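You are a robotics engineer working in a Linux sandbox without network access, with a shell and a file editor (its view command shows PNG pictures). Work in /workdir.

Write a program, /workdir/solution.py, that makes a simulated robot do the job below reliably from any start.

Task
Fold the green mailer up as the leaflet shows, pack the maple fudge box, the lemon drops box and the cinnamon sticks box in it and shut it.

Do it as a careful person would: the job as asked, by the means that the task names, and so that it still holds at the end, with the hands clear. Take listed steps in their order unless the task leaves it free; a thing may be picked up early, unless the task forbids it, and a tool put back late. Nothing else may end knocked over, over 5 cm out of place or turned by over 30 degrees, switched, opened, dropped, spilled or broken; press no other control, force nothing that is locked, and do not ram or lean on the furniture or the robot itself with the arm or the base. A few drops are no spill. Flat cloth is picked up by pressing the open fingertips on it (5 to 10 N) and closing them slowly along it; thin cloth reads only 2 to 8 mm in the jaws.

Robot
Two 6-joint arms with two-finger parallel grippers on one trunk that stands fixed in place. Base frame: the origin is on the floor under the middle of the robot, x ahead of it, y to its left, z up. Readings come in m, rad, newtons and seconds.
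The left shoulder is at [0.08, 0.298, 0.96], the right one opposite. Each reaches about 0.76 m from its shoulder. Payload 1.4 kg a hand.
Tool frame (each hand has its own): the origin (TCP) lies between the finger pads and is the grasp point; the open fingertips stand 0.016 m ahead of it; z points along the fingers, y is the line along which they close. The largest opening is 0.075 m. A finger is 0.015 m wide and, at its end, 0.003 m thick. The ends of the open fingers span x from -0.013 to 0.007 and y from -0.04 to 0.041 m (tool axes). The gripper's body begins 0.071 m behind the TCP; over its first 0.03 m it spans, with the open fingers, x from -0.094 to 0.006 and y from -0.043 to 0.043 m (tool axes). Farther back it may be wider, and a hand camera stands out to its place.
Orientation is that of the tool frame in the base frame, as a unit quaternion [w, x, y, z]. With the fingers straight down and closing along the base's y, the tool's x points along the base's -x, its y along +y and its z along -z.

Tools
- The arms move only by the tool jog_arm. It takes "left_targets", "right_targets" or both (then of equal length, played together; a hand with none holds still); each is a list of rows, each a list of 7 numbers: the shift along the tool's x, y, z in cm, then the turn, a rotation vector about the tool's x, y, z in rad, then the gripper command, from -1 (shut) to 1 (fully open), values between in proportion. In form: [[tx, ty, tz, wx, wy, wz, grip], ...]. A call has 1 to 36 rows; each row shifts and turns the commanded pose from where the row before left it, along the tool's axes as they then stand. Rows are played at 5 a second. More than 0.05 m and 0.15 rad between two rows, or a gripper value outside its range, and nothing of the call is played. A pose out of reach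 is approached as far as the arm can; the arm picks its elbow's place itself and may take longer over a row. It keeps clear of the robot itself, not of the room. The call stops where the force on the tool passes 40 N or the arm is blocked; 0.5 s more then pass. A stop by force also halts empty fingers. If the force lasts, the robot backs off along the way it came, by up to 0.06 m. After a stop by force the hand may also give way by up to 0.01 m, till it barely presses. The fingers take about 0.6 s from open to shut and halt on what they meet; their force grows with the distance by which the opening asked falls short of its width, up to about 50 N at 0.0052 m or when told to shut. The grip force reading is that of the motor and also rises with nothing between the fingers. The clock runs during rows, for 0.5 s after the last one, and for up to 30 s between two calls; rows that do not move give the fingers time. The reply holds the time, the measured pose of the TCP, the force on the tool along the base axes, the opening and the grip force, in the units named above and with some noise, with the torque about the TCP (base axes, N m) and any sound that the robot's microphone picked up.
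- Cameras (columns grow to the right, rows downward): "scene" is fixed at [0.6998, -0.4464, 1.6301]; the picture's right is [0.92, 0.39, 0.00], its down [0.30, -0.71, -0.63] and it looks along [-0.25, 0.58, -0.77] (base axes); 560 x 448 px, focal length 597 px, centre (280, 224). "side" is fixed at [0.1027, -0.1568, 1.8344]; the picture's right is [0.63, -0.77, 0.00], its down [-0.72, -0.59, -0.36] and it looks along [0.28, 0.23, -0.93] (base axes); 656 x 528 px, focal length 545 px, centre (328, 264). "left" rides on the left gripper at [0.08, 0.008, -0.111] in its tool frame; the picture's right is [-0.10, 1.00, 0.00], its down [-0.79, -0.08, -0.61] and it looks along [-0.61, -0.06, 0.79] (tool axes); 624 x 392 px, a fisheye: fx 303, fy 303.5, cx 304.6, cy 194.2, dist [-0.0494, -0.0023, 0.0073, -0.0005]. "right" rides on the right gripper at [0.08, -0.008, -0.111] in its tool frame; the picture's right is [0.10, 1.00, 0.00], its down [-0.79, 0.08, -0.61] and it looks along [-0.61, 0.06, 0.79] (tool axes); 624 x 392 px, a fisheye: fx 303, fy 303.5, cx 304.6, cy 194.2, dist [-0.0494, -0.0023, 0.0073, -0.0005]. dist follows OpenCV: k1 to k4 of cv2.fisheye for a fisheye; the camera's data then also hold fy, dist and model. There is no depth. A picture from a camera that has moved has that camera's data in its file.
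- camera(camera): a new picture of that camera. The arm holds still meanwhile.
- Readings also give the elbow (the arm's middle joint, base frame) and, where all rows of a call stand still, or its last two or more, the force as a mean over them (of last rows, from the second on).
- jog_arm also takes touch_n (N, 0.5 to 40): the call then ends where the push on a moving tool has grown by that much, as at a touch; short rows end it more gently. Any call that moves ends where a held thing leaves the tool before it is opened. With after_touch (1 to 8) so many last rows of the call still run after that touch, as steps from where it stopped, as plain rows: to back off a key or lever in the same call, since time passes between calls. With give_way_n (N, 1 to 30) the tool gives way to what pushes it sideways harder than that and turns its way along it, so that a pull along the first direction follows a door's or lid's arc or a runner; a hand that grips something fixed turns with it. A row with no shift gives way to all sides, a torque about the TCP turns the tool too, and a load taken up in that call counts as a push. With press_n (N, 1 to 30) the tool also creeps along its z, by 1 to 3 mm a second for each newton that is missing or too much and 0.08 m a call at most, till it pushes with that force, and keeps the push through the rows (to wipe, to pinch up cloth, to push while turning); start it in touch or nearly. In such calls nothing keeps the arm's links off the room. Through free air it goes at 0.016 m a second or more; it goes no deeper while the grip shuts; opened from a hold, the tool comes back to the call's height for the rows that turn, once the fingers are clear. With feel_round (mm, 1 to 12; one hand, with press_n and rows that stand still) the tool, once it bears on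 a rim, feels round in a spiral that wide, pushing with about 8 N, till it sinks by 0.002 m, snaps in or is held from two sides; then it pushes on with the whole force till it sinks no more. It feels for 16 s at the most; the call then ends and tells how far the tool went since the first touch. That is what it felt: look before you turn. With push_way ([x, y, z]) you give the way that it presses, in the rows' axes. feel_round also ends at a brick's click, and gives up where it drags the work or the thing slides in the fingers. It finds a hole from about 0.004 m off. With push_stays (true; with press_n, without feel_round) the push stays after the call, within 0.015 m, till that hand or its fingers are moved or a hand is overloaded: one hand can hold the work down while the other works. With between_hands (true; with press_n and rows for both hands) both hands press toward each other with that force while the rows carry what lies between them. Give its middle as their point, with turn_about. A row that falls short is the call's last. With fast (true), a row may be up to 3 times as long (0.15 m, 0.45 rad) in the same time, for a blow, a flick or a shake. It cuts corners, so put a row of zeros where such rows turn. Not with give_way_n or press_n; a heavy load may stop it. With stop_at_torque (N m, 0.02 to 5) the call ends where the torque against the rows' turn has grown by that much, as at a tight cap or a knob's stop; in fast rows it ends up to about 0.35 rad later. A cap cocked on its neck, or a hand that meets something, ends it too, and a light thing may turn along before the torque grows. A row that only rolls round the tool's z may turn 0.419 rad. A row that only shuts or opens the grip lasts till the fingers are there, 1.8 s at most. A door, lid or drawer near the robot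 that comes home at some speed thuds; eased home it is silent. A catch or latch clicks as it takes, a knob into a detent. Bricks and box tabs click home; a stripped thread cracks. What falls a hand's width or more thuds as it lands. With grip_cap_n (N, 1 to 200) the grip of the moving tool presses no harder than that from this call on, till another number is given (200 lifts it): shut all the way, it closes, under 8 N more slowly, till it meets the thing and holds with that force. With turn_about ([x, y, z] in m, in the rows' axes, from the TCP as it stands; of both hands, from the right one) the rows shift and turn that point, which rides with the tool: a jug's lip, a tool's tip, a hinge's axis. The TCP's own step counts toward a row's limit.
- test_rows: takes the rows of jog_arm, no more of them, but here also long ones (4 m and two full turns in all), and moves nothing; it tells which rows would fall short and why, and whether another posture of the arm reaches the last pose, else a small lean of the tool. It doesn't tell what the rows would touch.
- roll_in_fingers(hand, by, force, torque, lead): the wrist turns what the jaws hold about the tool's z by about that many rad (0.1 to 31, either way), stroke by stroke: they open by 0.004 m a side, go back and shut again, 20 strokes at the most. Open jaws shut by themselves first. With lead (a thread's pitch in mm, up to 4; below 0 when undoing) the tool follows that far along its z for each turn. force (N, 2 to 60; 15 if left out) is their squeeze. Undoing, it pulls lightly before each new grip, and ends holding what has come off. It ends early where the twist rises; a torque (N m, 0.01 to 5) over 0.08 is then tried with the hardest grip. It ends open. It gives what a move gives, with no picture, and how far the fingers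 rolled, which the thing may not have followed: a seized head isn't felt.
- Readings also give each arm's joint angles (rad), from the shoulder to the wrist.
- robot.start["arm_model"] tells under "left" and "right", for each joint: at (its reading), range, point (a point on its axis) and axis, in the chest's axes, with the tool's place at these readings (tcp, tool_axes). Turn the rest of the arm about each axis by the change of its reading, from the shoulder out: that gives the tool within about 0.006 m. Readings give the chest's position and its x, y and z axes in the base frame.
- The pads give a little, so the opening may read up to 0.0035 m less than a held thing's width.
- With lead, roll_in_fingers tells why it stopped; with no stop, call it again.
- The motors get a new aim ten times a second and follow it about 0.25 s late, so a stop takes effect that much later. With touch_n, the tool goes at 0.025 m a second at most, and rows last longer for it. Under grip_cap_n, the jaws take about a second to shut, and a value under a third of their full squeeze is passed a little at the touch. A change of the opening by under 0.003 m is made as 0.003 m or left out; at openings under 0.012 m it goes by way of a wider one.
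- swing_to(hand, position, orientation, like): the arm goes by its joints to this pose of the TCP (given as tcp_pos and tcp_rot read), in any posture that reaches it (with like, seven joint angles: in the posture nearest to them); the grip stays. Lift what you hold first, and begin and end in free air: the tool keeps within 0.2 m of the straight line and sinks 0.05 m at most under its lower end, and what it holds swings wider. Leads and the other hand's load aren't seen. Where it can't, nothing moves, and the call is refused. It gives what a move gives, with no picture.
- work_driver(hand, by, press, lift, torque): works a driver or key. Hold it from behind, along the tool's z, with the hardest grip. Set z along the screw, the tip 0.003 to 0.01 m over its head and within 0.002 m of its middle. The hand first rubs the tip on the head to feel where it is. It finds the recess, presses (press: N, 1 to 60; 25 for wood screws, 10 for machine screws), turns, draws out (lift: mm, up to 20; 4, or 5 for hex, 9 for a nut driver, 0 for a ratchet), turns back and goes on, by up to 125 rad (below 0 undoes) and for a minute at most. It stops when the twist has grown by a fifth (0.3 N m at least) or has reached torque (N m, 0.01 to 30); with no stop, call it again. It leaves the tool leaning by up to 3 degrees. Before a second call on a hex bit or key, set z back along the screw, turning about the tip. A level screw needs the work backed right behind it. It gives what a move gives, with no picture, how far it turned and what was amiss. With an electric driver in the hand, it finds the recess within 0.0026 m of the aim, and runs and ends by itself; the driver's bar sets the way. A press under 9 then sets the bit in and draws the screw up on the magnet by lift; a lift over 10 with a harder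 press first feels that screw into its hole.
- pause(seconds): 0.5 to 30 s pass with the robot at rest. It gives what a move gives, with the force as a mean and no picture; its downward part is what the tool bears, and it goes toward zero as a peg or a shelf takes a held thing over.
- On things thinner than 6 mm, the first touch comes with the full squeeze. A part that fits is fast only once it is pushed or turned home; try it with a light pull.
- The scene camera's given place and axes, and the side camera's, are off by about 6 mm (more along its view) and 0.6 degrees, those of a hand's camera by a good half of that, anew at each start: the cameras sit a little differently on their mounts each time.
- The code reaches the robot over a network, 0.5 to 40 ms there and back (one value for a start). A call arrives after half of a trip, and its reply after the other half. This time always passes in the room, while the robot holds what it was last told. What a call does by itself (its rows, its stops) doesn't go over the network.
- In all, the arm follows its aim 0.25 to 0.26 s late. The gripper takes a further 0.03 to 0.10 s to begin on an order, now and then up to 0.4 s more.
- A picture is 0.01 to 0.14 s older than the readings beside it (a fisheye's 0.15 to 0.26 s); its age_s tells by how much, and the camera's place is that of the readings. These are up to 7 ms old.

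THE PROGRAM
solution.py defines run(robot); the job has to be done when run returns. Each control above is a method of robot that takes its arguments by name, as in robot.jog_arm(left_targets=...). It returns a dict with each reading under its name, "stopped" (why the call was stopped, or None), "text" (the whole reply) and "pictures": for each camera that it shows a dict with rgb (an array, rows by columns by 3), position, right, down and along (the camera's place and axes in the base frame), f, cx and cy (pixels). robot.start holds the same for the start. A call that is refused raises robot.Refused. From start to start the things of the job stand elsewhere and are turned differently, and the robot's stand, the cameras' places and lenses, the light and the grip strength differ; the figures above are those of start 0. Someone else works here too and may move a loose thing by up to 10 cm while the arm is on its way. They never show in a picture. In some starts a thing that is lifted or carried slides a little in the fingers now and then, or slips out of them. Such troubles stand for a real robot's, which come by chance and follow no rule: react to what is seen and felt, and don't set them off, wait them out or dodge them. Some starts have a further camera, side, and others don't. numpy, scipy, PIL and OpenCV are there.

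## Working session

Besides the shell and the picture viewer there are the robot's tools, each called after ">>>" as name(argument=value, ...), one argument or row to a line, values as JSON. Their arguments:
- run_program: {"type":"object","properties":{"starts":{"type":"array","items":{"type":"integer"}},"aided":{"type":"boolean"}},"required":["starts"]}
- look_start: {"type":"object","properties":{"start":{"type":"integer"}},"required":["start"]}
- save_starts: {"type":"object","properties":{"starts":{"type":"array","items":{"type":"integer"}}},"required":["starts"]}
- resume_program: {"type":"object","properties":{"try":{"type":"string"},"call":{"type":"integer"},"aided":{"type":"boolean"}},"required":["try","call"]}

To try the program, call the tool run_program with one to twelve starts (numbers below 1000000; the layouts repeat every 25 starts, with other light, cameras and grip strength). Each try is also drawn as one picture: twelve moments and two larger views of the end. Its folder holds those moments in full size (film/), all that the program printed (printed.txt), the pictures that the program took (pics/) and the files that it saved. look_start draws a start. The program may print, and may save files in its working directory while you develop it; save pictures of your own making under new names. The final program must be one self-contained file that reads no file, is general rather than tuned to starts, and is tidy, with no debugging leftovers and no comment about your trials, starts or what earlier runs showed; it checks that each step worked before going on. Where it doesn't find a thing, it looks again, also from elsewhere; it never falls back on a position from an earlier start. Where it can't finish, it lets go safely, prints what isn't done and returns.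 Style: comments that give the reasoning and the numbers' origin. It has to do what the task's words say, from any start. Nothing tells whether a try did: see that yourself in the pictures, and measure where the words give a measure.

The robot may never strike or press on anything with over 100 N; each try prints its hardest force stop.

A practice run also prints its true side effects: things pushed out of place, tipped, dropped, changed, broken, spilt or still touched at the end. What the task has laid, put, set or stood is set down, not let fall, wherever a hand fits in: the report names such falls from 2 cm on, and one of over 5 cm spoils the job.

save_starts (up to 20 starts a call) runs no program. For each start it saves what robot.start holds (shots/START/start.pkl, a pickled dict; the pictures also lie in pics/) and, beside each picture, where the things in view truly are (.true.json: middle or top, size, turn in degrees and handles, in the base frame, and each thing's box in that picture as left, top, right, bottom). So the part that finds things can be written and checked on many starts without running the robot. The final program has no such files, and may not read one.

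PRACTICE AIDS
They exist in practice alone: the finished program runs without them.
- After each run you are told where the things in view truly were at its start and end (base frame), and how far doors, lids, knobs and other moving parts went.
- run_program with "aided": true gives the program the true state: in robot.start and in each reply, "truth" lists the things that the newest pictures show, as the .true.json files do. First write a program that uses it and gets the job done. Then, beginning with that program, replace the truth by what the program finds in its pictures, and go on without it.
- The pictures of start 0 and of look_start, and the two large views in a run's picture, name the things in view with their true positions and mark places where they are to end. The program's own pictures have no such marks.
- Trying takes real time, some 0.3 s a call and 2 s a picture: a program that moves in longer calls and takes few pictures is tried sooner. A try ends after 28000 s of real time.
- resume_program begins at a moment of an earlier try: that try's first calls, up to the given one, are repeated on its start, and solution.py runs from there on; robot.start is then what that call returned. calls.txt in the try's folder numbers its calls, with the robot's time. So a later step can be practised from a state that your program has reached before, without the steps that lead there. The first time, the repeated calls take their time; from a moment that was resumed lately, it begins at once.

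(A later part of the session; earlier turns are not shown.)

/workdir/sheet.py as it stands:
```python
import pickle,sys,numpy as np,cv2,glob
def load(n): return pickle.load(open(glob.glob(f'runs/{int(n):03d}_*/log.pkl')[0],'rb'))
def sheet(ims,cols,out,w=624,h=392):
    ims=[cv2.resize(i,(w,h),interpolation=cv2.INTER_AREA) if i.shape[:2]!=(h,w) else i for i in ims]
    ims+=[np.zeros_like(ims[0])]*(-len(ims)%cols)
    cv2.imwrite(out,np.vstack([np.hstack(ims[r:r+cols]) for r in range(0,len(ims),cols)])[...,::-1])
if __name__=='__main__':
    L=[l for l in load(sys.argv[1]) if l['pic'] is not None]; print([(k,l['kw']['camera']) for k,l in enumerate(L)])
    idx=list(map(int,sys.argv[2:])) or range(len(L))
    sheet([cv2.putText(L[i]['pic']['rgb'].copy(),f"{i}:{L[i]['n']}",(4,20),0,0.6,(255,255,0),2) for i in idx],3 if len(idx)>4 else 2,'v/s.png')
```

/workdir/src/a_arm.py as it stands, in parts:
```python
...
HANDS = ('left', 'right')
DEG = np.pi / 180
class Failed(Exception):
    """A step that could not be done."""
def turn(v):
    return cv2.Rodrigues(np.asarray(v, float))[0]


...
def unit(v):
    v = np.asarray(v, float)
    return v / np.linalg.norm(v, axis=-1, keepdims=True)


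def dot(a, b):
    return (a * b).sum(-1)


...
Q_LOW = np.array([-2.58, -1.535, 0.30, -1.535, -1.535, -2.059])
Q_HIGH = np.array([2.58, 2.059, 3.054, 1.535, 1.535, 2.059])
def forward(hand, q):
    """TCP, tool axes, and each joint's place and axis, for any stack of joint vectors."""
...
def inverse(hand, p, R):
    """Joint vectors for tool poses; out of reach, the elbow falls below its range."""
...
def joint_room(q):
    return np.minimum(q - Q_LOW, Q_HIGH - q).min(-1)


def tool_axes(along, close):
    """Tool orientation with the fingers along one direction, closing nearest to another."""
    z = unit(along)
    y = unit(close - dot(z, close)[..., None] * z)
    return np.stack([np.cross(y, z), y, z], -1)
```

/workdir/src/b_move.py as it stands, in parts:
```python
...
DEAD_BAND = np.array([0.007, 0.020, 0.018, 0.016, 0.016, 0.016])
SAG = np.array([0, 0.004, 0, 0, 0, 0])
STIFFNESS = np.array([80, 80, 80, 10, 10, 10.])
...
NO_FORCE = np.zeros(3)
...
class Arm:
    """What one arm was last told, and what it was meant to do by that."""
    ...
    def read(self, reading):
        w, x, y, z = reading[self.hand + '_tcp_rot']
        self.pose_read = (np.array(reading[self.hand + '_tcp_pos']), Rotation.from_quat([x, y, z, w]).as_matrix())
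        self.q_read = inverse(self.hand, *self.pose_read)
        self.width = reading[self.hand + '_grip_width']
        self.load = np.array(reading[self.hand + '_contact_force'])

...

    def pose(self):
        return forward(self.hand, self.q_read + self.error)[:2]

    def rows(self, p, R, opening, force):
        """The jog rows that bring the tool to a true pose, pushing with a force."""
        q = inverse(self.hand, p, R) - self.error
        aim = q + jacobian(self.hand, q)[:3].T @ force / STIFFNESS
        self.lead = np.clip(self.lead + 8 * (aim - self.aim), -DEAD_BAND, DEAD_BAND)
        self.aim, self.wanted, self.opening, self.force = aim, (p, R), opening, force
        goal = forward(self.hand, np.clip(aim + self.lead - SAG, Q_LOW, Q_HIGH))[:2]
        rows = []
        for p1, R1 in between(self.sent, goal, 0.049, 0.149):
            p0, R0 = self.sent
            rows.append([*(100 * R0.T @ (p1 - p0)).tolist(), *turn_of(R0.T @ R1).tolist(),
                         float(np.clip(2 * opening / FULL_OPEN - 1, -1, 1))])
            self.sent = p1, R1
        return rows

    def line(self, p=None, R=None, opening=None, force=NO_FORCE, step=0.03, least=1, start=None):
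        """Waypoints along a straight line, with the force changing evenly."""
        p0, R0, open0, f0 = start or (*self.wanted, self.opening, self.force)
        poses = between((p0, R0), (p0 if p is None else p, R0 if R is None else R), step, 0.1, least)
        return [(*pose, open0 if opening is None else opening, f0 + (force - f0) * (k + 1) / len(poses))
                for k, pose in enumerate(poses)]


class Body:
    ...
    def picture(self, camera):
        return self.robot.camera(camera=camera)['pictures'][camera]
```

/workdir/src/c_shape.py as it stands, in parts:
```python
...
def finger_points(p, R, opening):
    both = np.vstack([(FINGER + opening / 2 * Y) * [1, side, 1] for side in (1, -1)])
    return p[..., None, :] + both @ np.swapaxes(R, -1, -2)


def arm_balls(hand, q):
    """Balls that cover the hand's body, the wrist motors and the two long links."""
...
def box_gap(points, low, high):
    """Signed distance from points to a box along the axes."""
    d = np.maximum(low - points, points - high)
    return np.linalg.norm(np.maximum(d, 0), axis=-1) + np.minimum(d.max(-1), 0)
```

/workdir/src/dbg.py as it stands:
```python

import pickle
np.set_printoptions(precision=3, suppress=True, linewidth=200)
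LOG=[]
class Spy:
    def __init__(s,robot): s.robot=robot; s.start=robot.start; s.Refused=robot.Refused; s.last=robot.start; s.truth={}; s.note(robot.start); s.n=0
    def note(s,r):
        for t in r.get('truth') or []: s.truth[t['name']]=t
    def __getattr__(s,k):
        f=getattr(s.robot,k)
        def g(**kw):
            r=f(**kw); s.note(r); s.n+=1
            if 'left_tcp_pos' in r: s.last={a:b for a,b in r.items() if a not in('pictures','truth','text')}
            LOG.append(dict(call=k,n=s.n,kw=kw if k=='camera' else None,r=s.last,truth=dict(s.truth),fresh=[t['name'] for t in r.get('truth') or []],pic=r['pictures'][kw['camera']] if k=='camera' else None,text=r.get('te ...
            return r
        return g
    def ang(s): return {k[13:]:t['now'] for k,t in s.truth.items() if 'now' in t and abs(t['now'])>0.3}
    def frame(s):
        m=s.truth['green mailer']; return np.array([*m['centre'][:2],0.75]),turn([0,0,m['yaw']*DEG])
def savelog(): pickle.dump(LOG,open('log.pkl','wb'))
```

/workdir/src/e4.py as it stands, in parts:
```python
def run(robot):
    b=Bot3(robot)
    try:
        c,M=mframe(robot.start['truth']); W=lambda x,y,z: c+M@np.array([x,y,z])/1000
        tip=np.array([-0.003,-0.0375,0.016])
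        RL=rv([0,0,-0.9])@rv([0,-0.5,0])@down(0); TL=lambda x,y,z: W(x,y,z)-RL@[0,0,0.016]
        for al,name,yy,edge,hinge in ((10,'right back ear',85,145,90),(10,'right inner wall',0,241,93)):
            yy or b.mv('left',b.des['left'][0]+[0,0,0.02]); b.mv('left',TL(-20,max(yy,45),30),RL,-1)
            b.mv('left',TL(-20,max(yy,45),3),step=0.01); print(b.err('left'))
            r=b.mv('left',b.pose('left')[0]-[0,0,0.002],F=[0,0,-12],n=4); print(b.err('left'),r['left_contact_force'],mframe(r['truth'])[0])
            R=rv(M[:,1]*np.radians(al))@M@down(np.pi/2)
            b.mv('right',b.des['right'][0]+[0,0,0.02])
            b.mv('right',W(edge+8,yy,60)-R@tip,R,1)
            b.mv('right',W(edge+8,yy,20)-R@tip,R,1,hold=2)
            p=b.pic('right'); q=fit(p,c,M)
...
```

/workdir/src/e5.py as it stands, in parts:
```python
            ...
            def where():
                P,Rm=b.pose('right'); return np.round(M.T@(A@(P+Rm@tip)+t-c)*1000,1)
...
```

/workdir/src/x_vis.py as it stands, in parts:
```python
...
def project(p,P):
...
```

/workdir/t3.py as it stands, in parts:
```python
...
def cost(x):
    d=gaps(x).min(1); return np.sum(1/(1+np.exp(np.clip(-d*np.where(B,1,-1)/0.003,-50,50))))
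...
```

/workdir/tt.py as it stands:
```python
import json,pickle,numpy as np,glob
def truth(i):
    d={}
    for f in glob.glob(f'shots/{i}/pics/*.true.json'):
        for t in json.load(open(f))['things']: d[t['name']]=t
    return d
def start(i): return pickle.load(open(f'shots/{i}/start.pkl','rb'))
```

```bash
cd /workdir; cat > src/d_mailer.py <<'E'


# -------------------------------------------------------------- the mailer
# The blank's cut, measured on hand-camera pictures (mm; x to its right, y to its lid).
# Each panel: its parent, a point of its crease, the way it points, and its outline.
TABLE, CARD = 0.75, 0.003
SIDES = {'L': -1, 'R': 1}


def cut_blank():
    def both(half):
        return half + [(-x, y) for x, y in half[::-1]]
    ear = [(90, 59), (140, 59), (143, 62), (143, 109.5), (118, 123.7), (90, 125)]
    wing = [(82, 128.5), (99.3, 134.1), (113.5, 142.8), (129.3, 157.7), (144.4, 177), (144.4, 209.6), (82, 231.8)]
    cut = {'floor': (None, (0, 0), (0, 1), both([(93.3, -56.6), (93.3, 56.6)])),
           'front': ('floor', (0, -56.6), (0, -1), both([(90, -127.5), (90, -56.6)])),
           'back': ('floor', (0, 56.6), (0, 1), both([(90, 56.6), (90, 127.4)])),
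           'lid': ('back', (0, 127.4), (0, 1), both([(82, 127.4), (82, 237)])),
           'tuck': ('lid', (0, 237), (0, 1), both([(77.7, 237), (77.7, 279), (74.5, 291), (65.7, 299.9), (53.7, 303.1)]))}
    for side, s in SIDES.items():
        for name, parent, at, outline in (
                ('front ear', 'front', 90, [(x, -y) for x, y in ear]), ('back ear', 'back', 90, ear),
                ('wing', 'lid', 82, wing),
                ('outer', 'floor', 93.3, [(93.3, -58.2), (164.3, -58.2), (164.3, 58.2), (93.3, 58.2)]),
                ('top', 'outer ' + side, 164.3, [(164.3, -54), (171, -54), (171, 54), (164.3, 54)]),
                ('inner', 'top ' + side, 171, [(171, -54), (240.7, -51), (240.7, 51), (171, 54)])):
            cut[f'{name} {side}'] = (parent, (s * at, 0), (s, 0), [(s * x, y) for x, y in outline])
    return cut


class Panel:
    def __init__(self, parent, crease, way, outline):
        self.parent, self.crease, self.way = parent, np.r_[crease, 0] / 1000, np.r_[way, 0.0]
        self.axis = np.cross(self.way, Z)
        self.corners = np.c_[outline, np.zeros(len(outline))] / 1000
        self.edges = np.roll(self.corners, -1, 0) - self.corners
        self.middle = self.corners.mean(0)
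        normals = unit(np.cross(self.edges, Z))
        self.normals = normals * np.sign(dot(normals, self.corners - self.middle))[:, None]
        self.limits = dot(self.normals, self.corners)
        self.rim = np.vstack([a + e * np.arange(0, 1, 1 / np.ceil(np.linalg.norm(e) / 0.008))[:, None]
                              for a, e in zip(self.corners, self.edges)])

    def outside(self, flat):
        return (flat @ self.normals.T - self.limits).max(-1)


PANELS = {name: Panel(*v) for name, v in cut_blank().items()}
CREASES = list(PANELS)[1:]
INDEX = {name: 6 + k for k, name in enumerate(CREASES)}


class Mailer:
    """Its state: the floor's shift and turn (x, y, z, tilt, tilt, yaw) and each crease's angle."""

    def __init__(self, state):
        self.state = np.array(state, float)
        self.yaw = self.state[5]
        self.axes = turn(self.yaw * Z)
        self.origin = np.r_[self.state[:2], TABLE]
        self.frames = {'floor': (turn([*self.state[3:5], 0]) @ self.axes, self.origin + (self.state[2] + CARD / 2) * Z)}
        for name in CREASES:
            panel = PANELS[name]
            R, t = self.frames[panel.parent]
            folded = R @ turn(panel.axis * self.state[INDEX[name]])
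            self.frames[name] = folded, t + (R - folded) @ panel.crease

    def angle(self, name):
        return self.state[INDEX[name]] / DEG

    def bent(self, angles):
        state = self.state.copy()
        for name, angle in angles.items():
            state[INDEX[name]] = angle * DEG
        return Mailer(state)

    def at(self, x, y, z):
        """A point given in mm from the floor's middle, z from the table."""
        return self.origin + self.axes @ [x, y, z] / 1000

    def on(self, name, x, y, z=0):
        """A point of a panel, given in mm as on the flat blank, z from the card's middle."""
        R, t = self.frames[name]
        return t + R @ [x, y, z] / 1000

    def way(self, name):
        return self.frames[name][0] @ PANELS[name].way

    def face(self, name):
        """The normal of the panel's inner face, which is up on the flat blank."""
        return self.frames[name][0][:, 2]

    def hinge(self, name):
        return self.frames[name][0] @ PANELS[name].axis

    def gap(self, points, names):
        gap = np.full(points.shape[:-1], 1.0)
        for name in names:
            R, t = self.frames[name]
            flat = (points - t) @ R
            a, b = PANELS[name].outside(flat), np.abs(flat[..., 2]) - CARD / 2
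            gap = np.minimum(gap, np.hypot(np.maximum(a, 0), np.maximum(b, 0)) + np.minimum(np.maximum(a, b), 0))
        return gap

    def rims(self, names):
        return np.vstack([PANELS[name].rim @ self.frames[name][0].T + self.frames[name][1] for name in names])
E
cat > src/e_plan.py <<'E'


# ---------------------------------------------------------------- planning
# The trunk's plate, the two arm mounts and the mast; test_rows refuses poses within
# about 0.02 m of them.
TRUNK = [((-0.1, -0.42, 0.81), (0.148, 0.42, 0.85)), ((0.01, 0.255, 0.85), (0.105, 0.345, 1.0)),
         ((0.01, -0.345, 0.85), (0.105, -0.255, 1.0)), ((-0.1, -0.05, 0.85), (0.04, 0.05, 1.8))]
ROOMY = 0.025


def finger_gap(local, opening):
    """Distance from points in tool axes to the nearer finger, below zero inside it."""
    depth = TIP - local[..., 2]
    out = np.abs(local[..., 1]) - opening / 2
    thick, back = (np.interp(depth, FIN[:, 0] / 1000, FIN[:, k] / 1000) for k in (1, 2))
    return np.max([-depth, depth - 0.085, local[..., 0] - 0.006, 0.72 * (back - local[..., 0]), -out, 0.95 * (out - thick)], 0)


class Room:
    """Everything that a hand has to keep clear of."""

    def __init__(self):
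        self.blocks = []    # (origin, axes, low corner, high corner) of things on the table

    def clearance(self, hand, q, opening, mailer, touch=(), rest=None):
        """Spare room (m) of each joint vector; what is meant to be touched counts as 0.012 m off."""
        p, R, _, _ = forward(hand, q)
        centres, radii = arm_balls(hand, q)
        tips = finger_points(p, R, opening)
        points, size = np.concatenate([centres, tips], -2), np.r_[radii + 0.004, np.zeros(tips.shape[-2])]
        spare = [0.12 * (joint_room(q) - 0.03), (centres[..., 2] - radii).min(-1) - TABLE - 0.004,
                 tips[..., 2].min(-1) - TABLE + 0.012 * ('table' in touch)]
        for low, high in TRUNK:
            gap = box_gap(points, np.array(low), np.array(high)) - size
            gap[..., len(radii) - 2:len(radii)] = 1    # the upper arm stands on its mount
            spare.append(gap.min(-1) - 0.018)
        for origin, axes, low, high in self.blocks:
            spare.append((box_gap((points - origin) @ axes, low, high) - size).min(-1))
        if rest is not None:
            spare.append((np.linalg.norm(points[..., None, :] - rest[0], axis=-1) - size[:, None] - rest[1]).min((-1, -2)) - 0.015)
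        if mailer is not None:
            spare.append((mailer.gap(centres, PANELS) - radii).min(-1) - 0.004)
            for names, grace in (([n for n in PANELS if n not in touch], 0), ([n for n in PANELS if n in touch], 0.012)):
                if names:
                    rims = mailer.rims(names)
                    rims = rims[np.all((rims > p.min(0) - 0.14) & (rims < p.max(0) + 0.14), 1)]
                    spare.append(mailer.gap(tips, names).min(-1) + grace)
                    spare.append(finger_gap((rims - p[:, None]) @ R, opening).min(-1, initial=1) + grace)
        self.last = np.array(spare)
        return np.min(spare, 0)


def arm_bulk(hand, q, opening):
    """An arm as an obstacle for the other one."""
    centres, radii = arm_balls(hand, q)
    p, R, _, _ = forward(hand, q)
    fins = np.array([[x, s * (opening * 500 + y), z] for s in (1, -1)
                     for x, y, z in ((-2, 2, 8), (-6, 4, -10), (-8, 6, -30), (-30, 6, -30), (-8, 10, -55), (-45, 10, -55), (-80, 10, -60))])
    return np.vstack([centres, p + fins @ R.T / 1000]), np.r_[radii, [0.008, 0.012, 0.015, 0.015, 0.018, 0.018, 0.018] * 2]


def spread(along, most, rolls=24, step=10):
    """Tool orientations whose fingers point within so many degrees of a direction."""
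    first = tool_axes(along, np.cross(along, [0.6, 0.48, 0.64]))
    out = []
    for lean in np.arange(0, most + 1, step) * DEG:
        for way in np.linspace(0, 2 * np.pi, max(1, round(2 * np.pi * np.sin(lean) / (step * DEG))), endpoint=False):
            out.append(first @ turn(lean * np.array([np.cos(way), np.sin(way), 0])))
    spins = np.array([turn(2 * np.pi * k / rolls * Z) for k in range(rolls)])
    return (np.array(out)[:, None] @ spins).reshape(-1, 3, 3)


def family(close, leans, tilts, along=-Z):
    """Orientations that close along a direction, either way round: leant about it, then tilted toward it."""
    side = unit(np.cross(close, along))
    return np.array([turn(side * tilt * DEG) @ turn(close * lean * DEG) @ tool_axes(along, way * close)
                     for way in (1, -1) for lean in leans for tilt in tilts])


class Step:
    """One waypoint of a stroke: where a point of the tool is to be, for an orientation yet to be chosen."""

    def __init__(self, point, opening, mailer, touch=(), force=NO_FORCE, swing=np.eye(3)):
        self.point, self.opening, self.mailer = point, opening, mailer
        self.touch, self.force, self.swing = touch, force, swing

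    def pose(self, R, tip):
        R = self.swing @ R
        return self.point - (R @ tip[..., None])[..., 0], R


def rank(room, hand, steps, options, tips, cost=0, rest=None):
    """Each option's spare room over a whole stroke, less its cost."""
    tips = np.broadcast_to(tips, (len(options), 3))
    qs = [inverse(hand, *step.pose(options, tips)) for step in steps]
    spare = np.minimum(0.12 * (np.min([joint_room(q) for q in qs], 0) - 0.03), ROOMY)
    for step, q in zip(steps, qs):
        alive = spare > -0.004
        if alive.any():
            spare[alive] = np.minimum(spare[alive], room.clearance(hand, q[alive], step.opening, step.mailer, step.touch, rest))
    return np.where(spare > -0.004, spare - cost, -1)


PARK = {'left': np.array([0.9, -0.25, 1.65, 1.3, 0, 0]), 'right': np.array([-0.9, -0.25, 1.65, 1.3, 0, 0])}


def route(room, hand, start, goal, opening, mailer, rest):
    """A way between two postures through free air, as joint vectors; by other postures where the straight one is blocked."""
    def leg(a, b, step=0.05):
        n = max(1, int(np.ceil(np.abs((b - a) * [1.2, 1.2, 1, 0.8, 0.8, 0.6]).max() / step)))
        return a + (b - a) * np.arange(1, n + 1)[:, None] / n

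    def spare(q):
        return room.clearance(hand, q, opening, mailer, (), rest)
    ends = spare(np.array([start, goal]))

    def clear(a, b):
        q = leg(a, b, 0.03)
        # near its two ends a way may be as tight as they are
        need = np.minimum(0.018, np.min([e - 0.003 + 0.04 * np.abs(q - x).max(1) for e, x in zip(ends, (start, goal))], 0))
        return np.all(spare(q[::5]) > need[::5]) and np.all(spare(q) > need)
    if clear(start, goal):
        return leg(start, goal, 0.075)
    rng = np.random.default_rng(0)
    trees = [{(): start}, {(): goal}]
    for k in range(1500):
        grow, meet = trees[k % 2], trees[1 - k % 2]
        base = start + (goal - start) * rng.uniform(-0.1, 1.1)
        lift = np.array([0, -1, -0.1, 0.5, 0, 0]) * rng.uniform(0, 0.9)
        q = np.clip(base + lift + rng.normal(0, min(0.5, 0.12 + k / 500), 6), Q_LOW + 0.2, Q_HIGH - 0.2)
        key = min(grow, key=lambda n: np.abs(grow[n] - q).sum())
        q = grow[key] + (q - grow[key]) * min(1, rng.uniform(0.3, 1.5) / np.abs(q - grow[key]).max())
        if not clear(grow[key], q):
            continue
        key += (k,)
        grow[key] = q
        near = min(meet, key=lambda n: np.abs(meet[n] - q).sum())
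        if clear(q, meet[near]):
            way = [grow[key[:i]] for i in range(len(key) + 1)] + [meet[near[:i]] for i in range(len(near), -1, -1)]
            way, short = way[::-1] if k % 2 else way, [start]
            while len(way) > 1:
                way = way[next(i for i in range(len(way) - 1, 0, -1) if i == 1 or clear(way[0], way[i])):]
                short.append(way[0])
            return np.vstack([leg(a, b, 0.075) for a, b in zip(short, short[1:])])
    raise Failed(f'no free way for the {hand} arm')
E
cat >> src/dbg.py <<'E'
def tname(n):
    s={'L':'left ','R':'right '}.get(n[-1],''); n=n[:-2] if s else n
    return 'green mailer '+s+{'front':'front wall','back':'back wall','tuck':'tuck flap','wing':'lid wing','outer':'outer wall','top':'wall top','inner':'inner wall'}.get(n,n)
def true_mailer(tr,fresh=None):
    m=tr['green mailer']; st=np.zeros(6+len(CREASES)); st[:2]=m['centre'][:2]; st[5]=m['yaw']*DEG
    for n in CREASES:
        if tname(n) in tr: st[INDEX[n]]=tr[tname(n)]['now']*DEG
    if fresh:
        M=Mailer(st); A=[];B=[]
        for n in CREASES:
            if tname(n) in fresh:
                P=PANELS[n]; R,t=M.frames[n]; v=t+R@(P.crease+P.axis*dot(P.middle-P.crease,P.axis))
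                if n[:-2] in('outer','top','inner') or n in('front','back','lid','tuck'): A.append(v[:2]-st[:2]); B.append(np.array(tr[tname(n)]['pivot'][:2])-st[:2])
        if A:
            A=np.array(A);B=np.array(B); st[5]+=np.sum(A[:,0]*B[:,1]-A[:,1]*B[:,0])/(np.sum(A*A)+0.004)
    return Mailer(st)
def tm(robot): return true_mailer(robot.truth,LOG[-1]['fresh'] if LOG else list(robot.truth))
def angs(robot): return {n:robot.truth[tname(n)]['now'] for n in CREASES if tname(n) in robot.truth and abs(robot.truth[tname(n)]['now'])>0.4}
E
```

```text
(no output)
```

```bash
cd /workdir; cat > t4.py <<'E'
exec(open('src/a_arm.py').read()); from tt import *; from cam import project; from sheet import sheet
ims=[]
for h in HANDS:
  for i in range(0,12):
    s=start(i); pic=s['pictures'][h]; p=np.array(s[h+'_tcp_pos']); w=s[h+'_tcp_rot']; R=Rotation.from_quat([*w[1:],w[0]]).as_matrix()
    if i<3: print(h,R.T@(pic['position']-p),R.T@pic['along'],pic['f'],pic['cx'],pic['cy'])
    row=[]
    for sg in (-1,1):
        c=project(pic,p+R@[0.0055,sg*0.0375,0.016]); k=4
        A=np.array([[k,0,80-k*c[0]],[0,k,70-k*c[1]]]); im=cv2.warpAffine(pic['rgb'],A,(160,240),flags=cv2.INTER_CUBIC)
        for a,b in (((5.5,0,16),(6,0,-4)),((5.5,2.5,16),(6,8,-4)),((-5,0,16),(-23,0,-4)),((-5,0,16),(5.5,0,16))):
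            u=project(pic,p+(np.array([a,b])/1000+[0,0.0375,0])*[1,sg,1]@R.T)@A[:,:2].T+A[:,2]; cv2.line(im,*[tuple(map(int,x)) for x in u],(255,0,255),1)
        row.append(im)
    ims.append(np.hstack(row))
sheet(ims,6,'v/s.png',320,240)
E
python t4.py
```

```text
left [ 0.08105054  0.0078459  -0.11135054] [-0.60898101 -0.05930251  0.79098101] 303.0 304.6 194.2
left [ 0.08078096  0.0076926  -0.1115    ] [-0.6083446  -0.06141978  0.7913    ] 303.0 304.6 194.2
left [ 0.07997776  0.00770795 -0.1114217 ] [-0.61040501 -0.0572317   0.79002829] 303.0 304.6 194.2
right [ 0.08067052 -0.00798283 -0.11009419] [-0.60850261  0.06148384  0.79115764] 303.0 304.6 194.2
right [ 0.08032488 -0.00843324 -0.11021363] [-0.6074548   0.05857897  0.79221196] 303.0 304.6 194.2
right [ 0.08049652 -0.00783117 -0.11027222] [-0.61003414  0.05897061  0.79018654] 303.0 304.6 194.2
```

View /workdir/v/s.png

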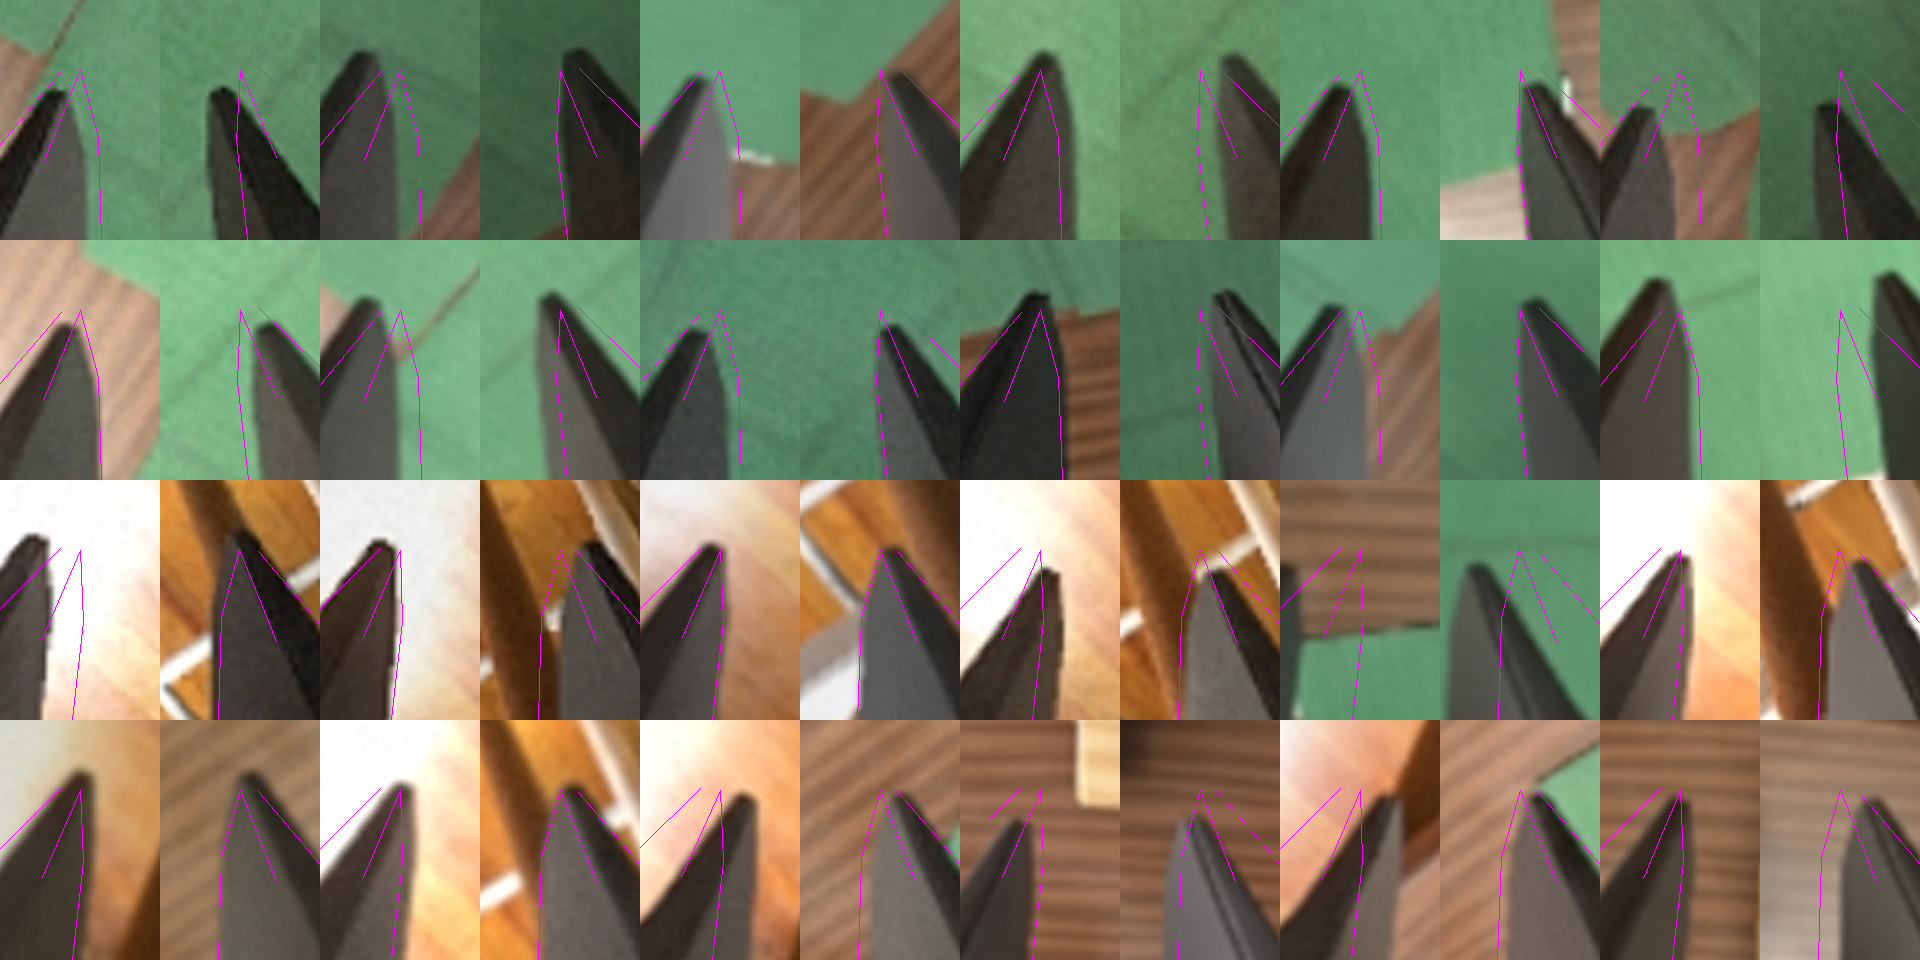

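```bash
cd /workdir; cat > src/f_see.py <<'E'


# ------------------------------------------------------------------ seeing
# One Kalman filter holds the mailer's state, each arm's joint errors (a lasting part,
# and a passing part that changes with the posture) and each camera's seat on its mount.
CAMERAS = ('left', 'right', 'scene', 'side')
MAILER = slice(0, 6 + len(CREASES))
LASTING = {hand: slice(MAILER.stop + 12 * k, MAILER.stop + 12 * k + 6) for k, hand in enumerate(HANDS)}
PASSING = {hand: slice(s.stop, s.stop + 6) for hand, s in LASTING.items()}
MOUNT = {name: slice(MAILER.stop + 24 + 6 * k, MAILER.stop + 30 + 6 * k) for k, name in enumerate(CAMERAS)}
PASSING_SIZE = np.array([4, 6, 8, 9, 6, 8]) / 1000
PLAY = np.array([2, 0, 0, 6, 6, 9]) / 1000    # a joint trails its motor by this much
LENS = np.array([0.0805, 0.008, -0.111])
# The fingers' outline as their own camera sees it (mm; y from the pad's face).
FINGER_OUTLINE = np.array([[6, 12.5, -19], [6, 8, -4], [5.5, 2.5, 16], [5.5, 0, 16], [-5, 0, 16], [-23, 0, -4], [-38, 0, -19]]) / 1000
SUBTREE = {name: [name] for name in PANELS}
for _name in CREASES[::-1]:
    SUBTREE[PANELS[_name].parent] += SUBTREE[_name]


class View:
    """A picture, and the camera's pose as the filter corrects it."""

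    def __init__(self, name, picture, arms):
        self.name, self.data = name, picture
        self.rgb = gaussian_filter(picture['rgb'].astype(np.float32), (0.7, 0.7, 0))
        r, g, b = np.moveaxis(self.rgb, -1, 0)
        self.light = (r + g + b) / 3
        self.excess = g - (r + b) / 2
        self.green = (g - r) / (self.light + 15)    # card about 0.5, grey 0, wood below 0
        self.read = np.array(picture['position']), Rotation.from_matrix(np.array([picture[k] for k in ('right', 'down', 'along')]).T).as_matrix()
        self.arms = {hand: (arm.q_read - arm.slack(), arm.width) for hand, arm in arms.items()}
        if name in HANDS:
            p, R = arms[name].pose_read
            self.seat = R.T @ (self.read[0] - p), R.T @ self.read[1]

    def place(self, state):
        self.joints = {hand: q + state[LASTING[hand]] + state[PASSING[hand]] for hand, (q, _) in self.arms.items()}
        p, R = self.read
        if self.name in HANDS:
            self.tool = forward(self.name, self.joints[self.name])
            p, R = self.tool[0] + self.tool[1] @ self.seat[0], self.tool[1] @ self.seat[1]
        mount = state[MOUNT[self.name]]
        self.eye, self.axes = p + R @ mount[:3], R @ turn(mount[3:])

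    def project(self, points):
        d = self.data
        x, y, z = np.moveaxis((points - self.eye) @ self.axes, -1, 0)
        if 'dist' not in d:
            z = np.maximum(z, 1e-3)
            return np.stack([d['cx'] + d['f'] * x / z, d['cy'] + d['f'] * y / z], -1)
        r = np.maximum(np.hypot(x, y), 1e-9)
        a = np.minimum(np.arctan2(r, z), 1.5)
        s = a * np.polyval([*d['dist'][::-1], 1], a * a) / r
        return np.stack([d['cx'] + d['f'] * x * s, d['cy'] + d['fy'] * y * s], -1)

    def rays(self, pixels):
        d = self.data
        u = (pixels - [d['cx'], d['cy']]) / [d['f'], d.get('fy', d['f'])]
        r = np.maximum(np.linalg.norm(u, axis=-1, keepdims=True), 1e-9)
        a = np.arctan(r)
        if 'dist' in d:
            for _ in range(6):
                a = r / np.polyval([*d['dist'][::-1], 1], a * a)
        return np.concatenate([u / r * np.sin(a), np.cos(a)], -1) @ self.axes.T

    def sample(self, image, pixels):
        return map_coordinates(image, [pixels[..., 1], pixels[..., 0]], order=1, mode='nearest')

    def shows(self, points, pad=0.006):
        """Which points are in the picture and not behind the robot."""
        pixels = self.project(points)
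        rows, columns = self.light.shape
        far = np.linalg.norm(points - self.eye, axis=-1)
        rays = (points - self.eye) / far[..., None]
        seen = np.all((pixels > 4) & (pixels < [columns - 5, rows - 5]), -1) & (rays @ self.axes[:, 2] > 0.5)
        for hand, q in self.joints.items():
            opening = self.arms[hand][1]
            if hand == self.name:
                p, R = self.tool[:2]
                mask = np.zeros((rows, columns), np.uint8)
                plate = np.array([[x, y, z] for x in (0.008, -0.094) for y in (-0.062, 0.062) for z in (-0.056, -0.097)])
                for part in (*np.split(finger_points(p, R, opening), 2), p + plate @ R.T):
                    cv2.fillConvexPoly(mask, cv2.convexHull(self.project(part).astype(np.int32)), 1)
                mask[mask[:, columns // 2].argmax() if opening > 0.03 else rows * 5 // 6:] = 1
                seen &= self.sample(cv2.dilate(mask, np.ones((13, 13), np.uint8)), pixels) == 0
            else:
                centres, radii = arm_bulk(hand, q, opening)
                along = np.clip(rays @ (centres - self.eye).T, 0, far[..., None])
                seen &= np.all(np.linalg.norm(self.eye + along[..., None] * rays[..., None, :] - centres, axis=-1) > radii + pad, -1)
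        for low, high in TRUNK:
            a, b = (np.array(low) - self.eye) / rays, (np.array(high) + pad - self.eye) / rays
            enter, leave = np.minimum(a, b).max(-1), np.maximum(a, b).min(-1)
            seen &= ~((enter < leave) & (enter < far) & (leave > 0))
        return seen

    def hits(self, mailer, pixels):
        """The nearest panel along each pixel's ray (-1 for none), and how far off it is."""
        rays = self.rays(pixels)
        which, far = np.full(rays.shape[:-1], -1), np.full(rays.shape[:-1], 9.0)
        for k, (name, panel) in enumerate(PANELS.items()):
            R, t = mailer.frames[name]
            eye, way = (self.eye - t) @ R, rays @ R
            for z in (-CARD / 2, CARD / 2):
                s = (z - eye[2]) / (way[..., 2] + 1e-12)
                hit = (s > 0) & (s < far) & (panel.outside(eye + s[..., None] * way) < 1e-4)
                which[hit], far[hit] = k, s[hit]
        return which, far

    def camera_motion(self, points):
        """How points seem to move, for each entry of the filter that moves this camera."""
        moves = np.zeros((len(points), MOUNT['side'].stop, 3))
        moves[:, MOUNT[self.name]] = -np.concatenate([self.axes.T + 0 * points[:, None], np.cross(self.axes.T, (points - self.eye)[:, None])], 1)
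        if self.name in HANDS:
            moves[:, LASTING[self.name]] = moves[:, PASSING[self.name]] = -np.cross(self.tool[3], points[:, None] - self.tool[2])
        return moves

    def slope(self, points, normals):
        """Pixels along each normal for a metre along each base axis."""
        return dot((self.project(points[:, None] + 1e-4 * np.eye(3)) - self.project(points)[:, None]) / 1e-4, normals[:, None])

    def normals(self, points, along, outward):
        pixels = self.project(points)
        t = unit(self.project(points + 1e-4 * along) - pixels + 1e-12)
        n = np.c_[t[:, 1], -t[:, 0]]
        return pixels, n * np.sign(dot(self.project(points + 1e-4 * outward) - pixels, n) + 1e-15)[:, None]


def rim_samples():
    rows = []
    for k, panel in enumerate(PANELS.values()):
        for j, (a, e, n) in enumerate(zip(panel.corners, panel.edges, panel.normals)):
            count = int(np.linalg.norm(e) / 0.005)
            rows += [[k, 10 * k + j, *(a + e * (i + 0.5) / count), *unit(e), *n] for i in range(count) if count > 1]
    rows = np.array(rows)
    notch = (np.abs(rows[:, 2]) < 0.014) & (rows[:, 3] < -0.12)
    tabs = (np.abs(rows[:, 2]) > 0.24) & (np.abs(np.abs(rows[:, 3]) - 0.03) < 0.014)
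    return rows[~notch & ~tabs]


RIM = rim_samples()


class Edges:
    """The mailer's edges that a view should show, each with its line of search."""

    def __init__(self, view, mailer):
        panel = RIM[:, 0].astype(int)
        R, t = (np.array([mailer.frames[name][k] for name in PANELS])[panel] for k in (0, 1))
        points, along, outward = (np.einsum('nij,nj->ni', R, RIM[:, k:k + 3]) for k in (2, 5, 8))
        points += t
        pixels, normals = view.normals(points, along, outward)
        # of the card's two faces, the one that lies farther out in the picture makes the outline
        thick = R[:, :, 2] * CARD / 2
        points += thick * np.sign(dot(view.project(points + thick) - pixels, normals))[:, None]
        pixels = view.project(points)
        far = np.linalg.norm(points - view.eye, axis=1)
        (inside, near), (outside, beyond) = (view.hits(mailer, pixels + d * normals) for d in (-1.5, 2.5))
        free = (outside < 0) & (view.hits(mailer, pixels + 6 * normals)[0] < 0)
        keep = view.shows(points) & (inside >= 0) & (near > far - 0.012) & free
        self.points, self.pixels, self.normals, self.far = points[keep], pixels[keep], normals[keep], far[keep]
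        self.panel, self.edge, self.free = panel[keep], RIM[keep, 1].astype(int), free[keep]
        moves = view.camera_motion(self.points)
        moves[:, :3], moves[:, 3:6] = np.eye(3), np.cross(np.eye(3), (self.points - mailer.frames['floor'][1])[:, None])
        names = np.array(list(PANELS))[self.panel]
        for name in CREASES:
            R, t = mailer.frames[name]
            moved = np.isin(names, SUBTREE[name])
            moves[moved, INDEX[name]] = np.cross(mailer.hinge(name), self.points[moved] - t - R @ PANELS[name].crease)
        self.slopes = np.einsum('nij,nj->ni', moves, view.slope(self.points, self.normals))


def find_steps(view, pixels, normals, reach):
    """Along each normal, the likeliest step from card to something else: its offset, and whether there is one."""
    s = np.arange(-reach.max(initial=0) // 1 - 3, reach.max(initial=0) + 3.6, 0.5)
    line = pixels[:, None] + normals[:, None] * s[:, None]
    green, excess = view.sample(view.green, line), view.sample(view.excess, line)
    rows, columns = view.light.shape
    inside = np.all((line > 1) & (line < [columns - 2, rows - 2]), -1)
    mid, before, after = s[4:-4], green[:, :-8], green[:, 8:]
    drop = np.clip(before, -0.3, 0.35) - np.clip(after, -0.3, 0.35)
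    fall = excess[:, 3:-5] - excess[:, 5:-3]
    peak = (fall >= np.roll(fall, 1, 1)) & (fall >= np.roll(fall, -1, 1)) & inside[:, :-8] & inside[:, 8:]
    score = drop * peak * (before > 0.12) * (after < 0.55 * before) * (np.abs(mid) <= reach[:, None]) * (drop > 0.15)
    k = np.clip((score * np.exp(-(mid / reach[:, None]) ** 2)).argmax(1), 1, len(mid) - 2)
    n = np.arange(len(k))
    a, b, c = fall[n, k - 1], fall[n, k], fall[n, k + 1]
    return mid[k] + np.clip(0.25 * (c - a) / np.maximum(2 * b - a - c, 1e-6), -0.5, 0.5), score[n, k] > 0


class Tracker:
    def __init__(self, arms):
        self.arms = arms
        size = np.zeros(MOUNT['side'].stop)
        size[MAILER] = [0.02, 0.02, 0.0003, 0.001, 0.001, 0.1] + [0.002] * len(CREASES)
        for name in CAMERAS:    # the task's figures for the mounts; for the joints, its 2 to 6 degrees
            size[MOUNT[name]] = np.array([0.006, 0.006, 0.009, 0.0105, 0.0105, 0.0105]) * (0.6 if name in HANDS else 1)
        for hand in HANDS:
            size[LASTING[hand]], size[PASSING[hand]] = [0.02, 0.03, 0.04, 0.04, 0.04, 0.04], PASSING_SIZE
        self.state, self.spread = np.zeros(len(size)), np.diag(size ** 2)
        self.posture = {hand: arms[hand].q_read for hand in HANDS}

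    @property
    def mailer(self):
        return Mailer(self.state[MAILER])

    def sigma(self, name):
        return np.sqrt(self.spread[INDEX[name], INDEX[name]]) / DEG

    def reset(self, index, value, size):
        self.state[index] = value
        self.spread[index] = self.spread[:, index] = 0
        self.spread[index, index] = size ** 2

    def expect(self, angles, size):
        for name, angle in angles.items():
            self.reset(INDEX[name], angle * DEG, size * DEG)

    def loosen(self, shift, angle):
        """The mailer may have slid by so many metres and turned by so many degrees."""
        for k, size in ((0, shift), (1, shift), (5, angle * DEG)):
            self.spread[k, k] += size ** 2

    def follow_arms(self):
        for hand, arm in self.arms.items():
            moved = np.abs(arm.q_read - self.posture[hand])
            keep = np.exp(-np.minimum(moved, 0.02) * 10 - moved.sum() / 2)
            s = PASSING[hand]
            self.state[s] *= keep
            self.spread[s] *= keep[:, None]
            self.spread[:, s] *= keep
            self.spread[s, s] += np.diag((1 - keep ** 2) * PASSING_SIZE ** 2)
            self.posture[hand], arm.error = arm.q_read, self.state[LASTING[hand]] + self.state[s]

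    def solve(self, state, slopes, offsets, sigmas, groups, scale):
        """One robust Gauss-Newton step. Samples along one edge share their errors, so they count as three."""
        share = np.minimum(1, 3 / np.bincount(groups)[groups]) / sigmas ** 2
        wanted = offsets + slopes @ (state - self.state)
        prior, left = np.linalg.inv(self.spread), offsets
        for k in range(6):
            weight = share / (1 + (left / np.maximum(scale / 1.5 ** k, sigmas)) ** 2) ** 2
            spread = np.linalg.inv(prior + slopes.T * weight @ slopes)
            change = spread @ (slopes.T @ (weight * wanted))
            left = wanted - slopes @ change
        return self.state + change, spread, left

    def fit(self, views, state=None, rounds=7):
        """Fits the model's edges to the pictures. Gives state, spread and, by panel, the edge samples expected and found."""
        state, spread = self.state if state is None else state, self.spread
        for k in range(rounds):
            parts = []
            for n, view in enumerate(views):
                view.place(state)
                e = Edges(view, Mailer(state[MAILER]))
                pixel = view.data['f'] / e.far / 1000    # pixels to a millimetre
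                doubt = np.sqrt(np.maximum(dot(e.slopes @ (spread + self.spread / 4 ** k), e.slopes), 0))
                reach = np.clip(2.5 * doubt + 2 + pixel, 3, 40)
                offsets, found = find_steps(view, e.pixels, e.normals, reach)
                parts.append((e.slopes, offsets, np.hypot(0.4, 0.45 * pixel), e.edge + 200 * n, reach, found, e.panel))
            slopes, offsets, sigmas, groups, reach, found, panel = map(np.concatenate, zip(*parts))
            good = found.copy()
            if found.any():
                state, spread, left = self.solve(state, slopes[found], offsets[found], sigmas[found], groups[found], reach[found])
                good[found] = np.abs(left) < 3 * sigmas[found]
                self.left = np.median(np.abs(left))
        return state, spread, np.bincount(panel, minlength=len(PANELS)), np.bincount(panel[good], minlength=len(PANELS))

    def accept(self, state, spread):
        self.state, self.spread = state, (spread + spread.T) / 2
        self.follow_arms()

    def fit_fingers(self, view):
        """Finds a hand camera's seat from its own open fingertips, seen against the card."""
        state, opening = self.state, view.arms[view.name][1]
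        t = np.linspace(0.1, 0.9, 6)[:, None]
        local = np.vstack([a + (b - a) * t for a, b in zip(FINGER_OUTLINE, FINGER_OUTLINE[1:])])
        along = np.repeat(np.diff(FINGER_OUTLINE, axis=0), len(t), 0)
        local, along, inward = (np.vstack([v * [1, s, 1] for s in (1, -1)]) for v in
                                (local + opening / 2 * Y, along, [0, 0.005, -0.02] - local))
        groups, shift = np.arange(len(local)) // len(t), np.zeros((len(local), 2))
        for k, reach in enumerate((4, 4, 3, 3)):
            view.place(state)
            p, R = view.tool[:2]
            points = p + local @ R.T
            pixels, normals = view.normals(points, along @ R.T, inward @ R.T)
            if k == 0:
                tries = np.stack(np.meshgrid(np.arange(-32, 33), np.arange(-26, 27)), -1).reshape(-1, 1, 2)
                fit = np.clip(view.sample(view.green, pixels + tries - 2 * normals) - view.sample(view.green, pixels + tries + 2 * normals), -0.3, 0.3)
                shift = np.vstack([np.broadcast_to(tries[half.sum(1).argmax()], (half.shape[1], 2)) for half in np.split(fit, 2, 1)])
            offsets, found = find_steps(view, pixels + shift, normals, np.full(len(local), float(reach)))
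            offsets, shift = offsets + dot(shift, normals), 0 * shift
            if min(half.mean() for half in np.split(found, 2)) < 0.6:
                return False
            slopes = np.einsum('nij,nj->ni', view.camera_motion(points), view.slope(points, normals))
            slopes[:, :MOUNT['left'].start] = 0
            state, spread, left = self.solve(state, slopes[found], offsets[found], np.full(found.sum(), 0.9), groups[found], np.full(found.sum(), 60.0 if k == 0 else 4.0))
        self.finger_left = np.array([np.mean(left[groups[found] == g]) if np.any(groups[found] == g) else np.nan for g in range(12)])
        if np.median(np.abs(left)) > 1:
            return False
        self.accept(state, spread)
        return True
E
python - <<'E'
import re
s=open('/workdir/src/b_move.py').read()
s=s.replace('''    def pose(self):
        return forward(self.hand, self.q_read + self.error)[:2]
''','''    def slack(self):
        return PLAY * self.lead / DEAD_BAND

    def joints(self):
        return self.q_read + self.error - self.slack()

    def pose(self):
        return forward(self.hand, self.joints())[:2]
''').replace("np.clip(aim + self.lead - SAG","np.clip(aim + self.lead + self.slack() - SAG").replace("SAG = np","PLAY = np.array([2, 0, 0, 6, 6, 9]) / 1000    # a link trails its motor by this much more\nSAG = np")
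open('/workdir/src/b_move.py','w').write(s)
s=open('/workdir/src/f_see.py').read()
s=re.sub(r'PLAY = .*\n','',s); open('/workdir/src/f_see.py','w').write(s)
E
cat > lib.py <<'E'
import glob as _g
for _f in sorted(_g.glob('/workdir/src/[a-w]_*.py'))+['/workdir/src/dbg.py']: exec(compile(open(_f).read(),_f,'exec'))
from tt import truth,start
from sheet import load,sheet
def overlay(view,M,k=2):
    im=cv2.resize(view.data['rgb'],None,fx=k,fy=k,interpolation=cv2.INTER_CUBIC); e=Edges(view,M)
    for u,f in zip(e.pixels,e.free): cv2.circle(im,(int((u[0]+.5)*k),int((u[1]+.5)*k)),1,(255,0,255) if f else (255,255,0),-1)
    return im
E
cat > t5.py <<'E'
from lib import *
M=[];F=[]
for i in range(40):
    s=start(i)
    for h in HANDS:
        arms={a:Arm(a,s) for a in HANDS}; T=Tracker(arms); v=View(h,s['pictures'][h],arms)
        if T.fit_fingers(v): M.append(T.state[MOUNT[h]]*1000); F.append(T.finger_left); print(i,h,M[-1].round(1),end='; ')
print(); print(np.mean(M,0),np.std(M,0),len(M)); print(np.nanmean(F,0),np.nanstd(F,0))
E
python t5.py
```

```text
3 left [-2.2  1.5  0.9 -1.4 -0.5 -1. ]; 8 left [ 1.  -2.4  2.2  1.7  0.3 -0. ]; 12 left [ 1.2 -1.1 -1.9 -0.2  0.5 -0.9]; 23 left [-1.4  2.6  1.2 -1.3  0.  -0.3]; 32 left [-0.5  0.1 -2.1 -0.5 -0.2  0.5]; 33 left [-4.  -3.3  3.   1.9 -2.1  1.9]; 
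[-0.984 -0.428  0.564  0.019 -0.32   0.026] [1.79  2.079 1.912 1.317 0.852 0.977] 6
[ 2.278  0.661 -0.04  -0.091  0.054  1.324  2.16   0.475 -0.456 -0.186  0.167  0.787] [1.034 0.928 0.045 0.169 0.176 0.148 1.024 0.908 0.578 0.182 0.202 0.164]
```

```bash
cd /workdir; sed -i 's/^FINGER_OUTLINE = .*/FINGER_OUTLINE = np.array([[6, 10.8, -19], [6, 7.2, -4], [5.5, 2.5, 16], [5.5, 0, 16], [-5, 0, 16], [-22.5, 0, -4], [-33.5, 0, -19]]) \/ 1000/' src/f_see.py; python t5.py | tail -2; sed -i 's/np.full(len(local), float(reach))/np.full(len(local), reach + 1.0)/' src/f_see.py;  python t5.py
```

```text
[-0.277 -0.691  1.76  -0.876  0.093  0.608] [1.699 2.013 2.591 1.123 0.991 1.688] 10
[ 1.705  0.439 -0.189  0.057 -0.06   0.692  1.486  0.286 -0.455  0.011  0.1    0.565] [0.341 0.243 0.113 0.121 0.122 0.167 0.638 0.274 0.45  0.166 0.12  0.153]
1 left [ 1.2  1.2  6.8 -1.3  0.7  0.1]; 3 left [-2.1  1.4  0.7 -2.6 -0.5 -1.7]; 8 left [ 1.  -2.6  2.   0.2  0.2 -0.6]; 12 left [ 1.1 -0.6 -1.7 -0.9  1.2  1.5]; 23 left [-1.5  2.4  1.  -2.8  0.3  0.4]; 24 left [ 1.8 -2.1 -0.  -0.7  1.6  4.5]; 32 left [-0.4  1.3 -1.8 -1.5  0.2  0.6]; 33 left [-4.  -3.6  2.7  0.5 -2.2  2.1]; 36 left [ 0.4 -1.2  4.7 -0.4 -0.5 -1.1]; 37 left [-0.2 -3.   3.2  0.5 -0.1  0.4]; 
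[-0.277 -0.692  1.761 -0.877  0.096  0.611] [1.699 2.014 2.591 1.122 0.989 1.686] 10
[ 1.705  0.438 -0.188  0.057 -0.06   0.692  1.485  0.286 -0.455  0.01   0.025  0.565] [0.341 0.243 0.112 0.121 0.122 0.168 0.638 0.274 0.45  0.166 0.263 0.153]
```

```bash
cd /workdir; cat > t6.py <<'E'
from lib import *
ims=[]
for i in (0,1,3,5,7,8):
    s=start(i); h='left'; arms={a:Arm(a,s) for a in HANDS}; T=Tracker(arms); v=View(h,s['pictures'][h],arms); T.finger_left=None
    print(T.fit_fingers(v),T.finger_left); v.place(T.state); p,R=v.tool[:2]
    im=cv2.resize(v.data['rgb'][130:270,170:450],None,fx=3,fy=3,interpolation=cv2.INTER_CUBIC)
    for sg in (1,-1):
        for u in v.project(p+(FINGER_OUTLINE+[0,0.0375,0])*[1,sg,1]@R.T): cv2.circle(im,(int((u[0]-169.5)*3),int((u[1]-129.5)*3)),2,(255,0,255),-1)
    ims.append(im)
sheet(ims,2,'v/s.png',840,420)
E
python t6.py
```

```text
False None
True [ 1.805  0.487 -0.069  0.179 -0.348  0.783  0.225  0.043 -0.698  0.075  0.083    nan]
True [ 1.489  0.415 -0.08   0.189  0.063    nan  1.336  0.332 -0.727  0.106  0.165    nan]
False None
False None
True [ 1.709  0.318 -0.186  0.032 -0.062  0.918  1.824  0.281 -0.039 -0.144  0.079  0.316]
```

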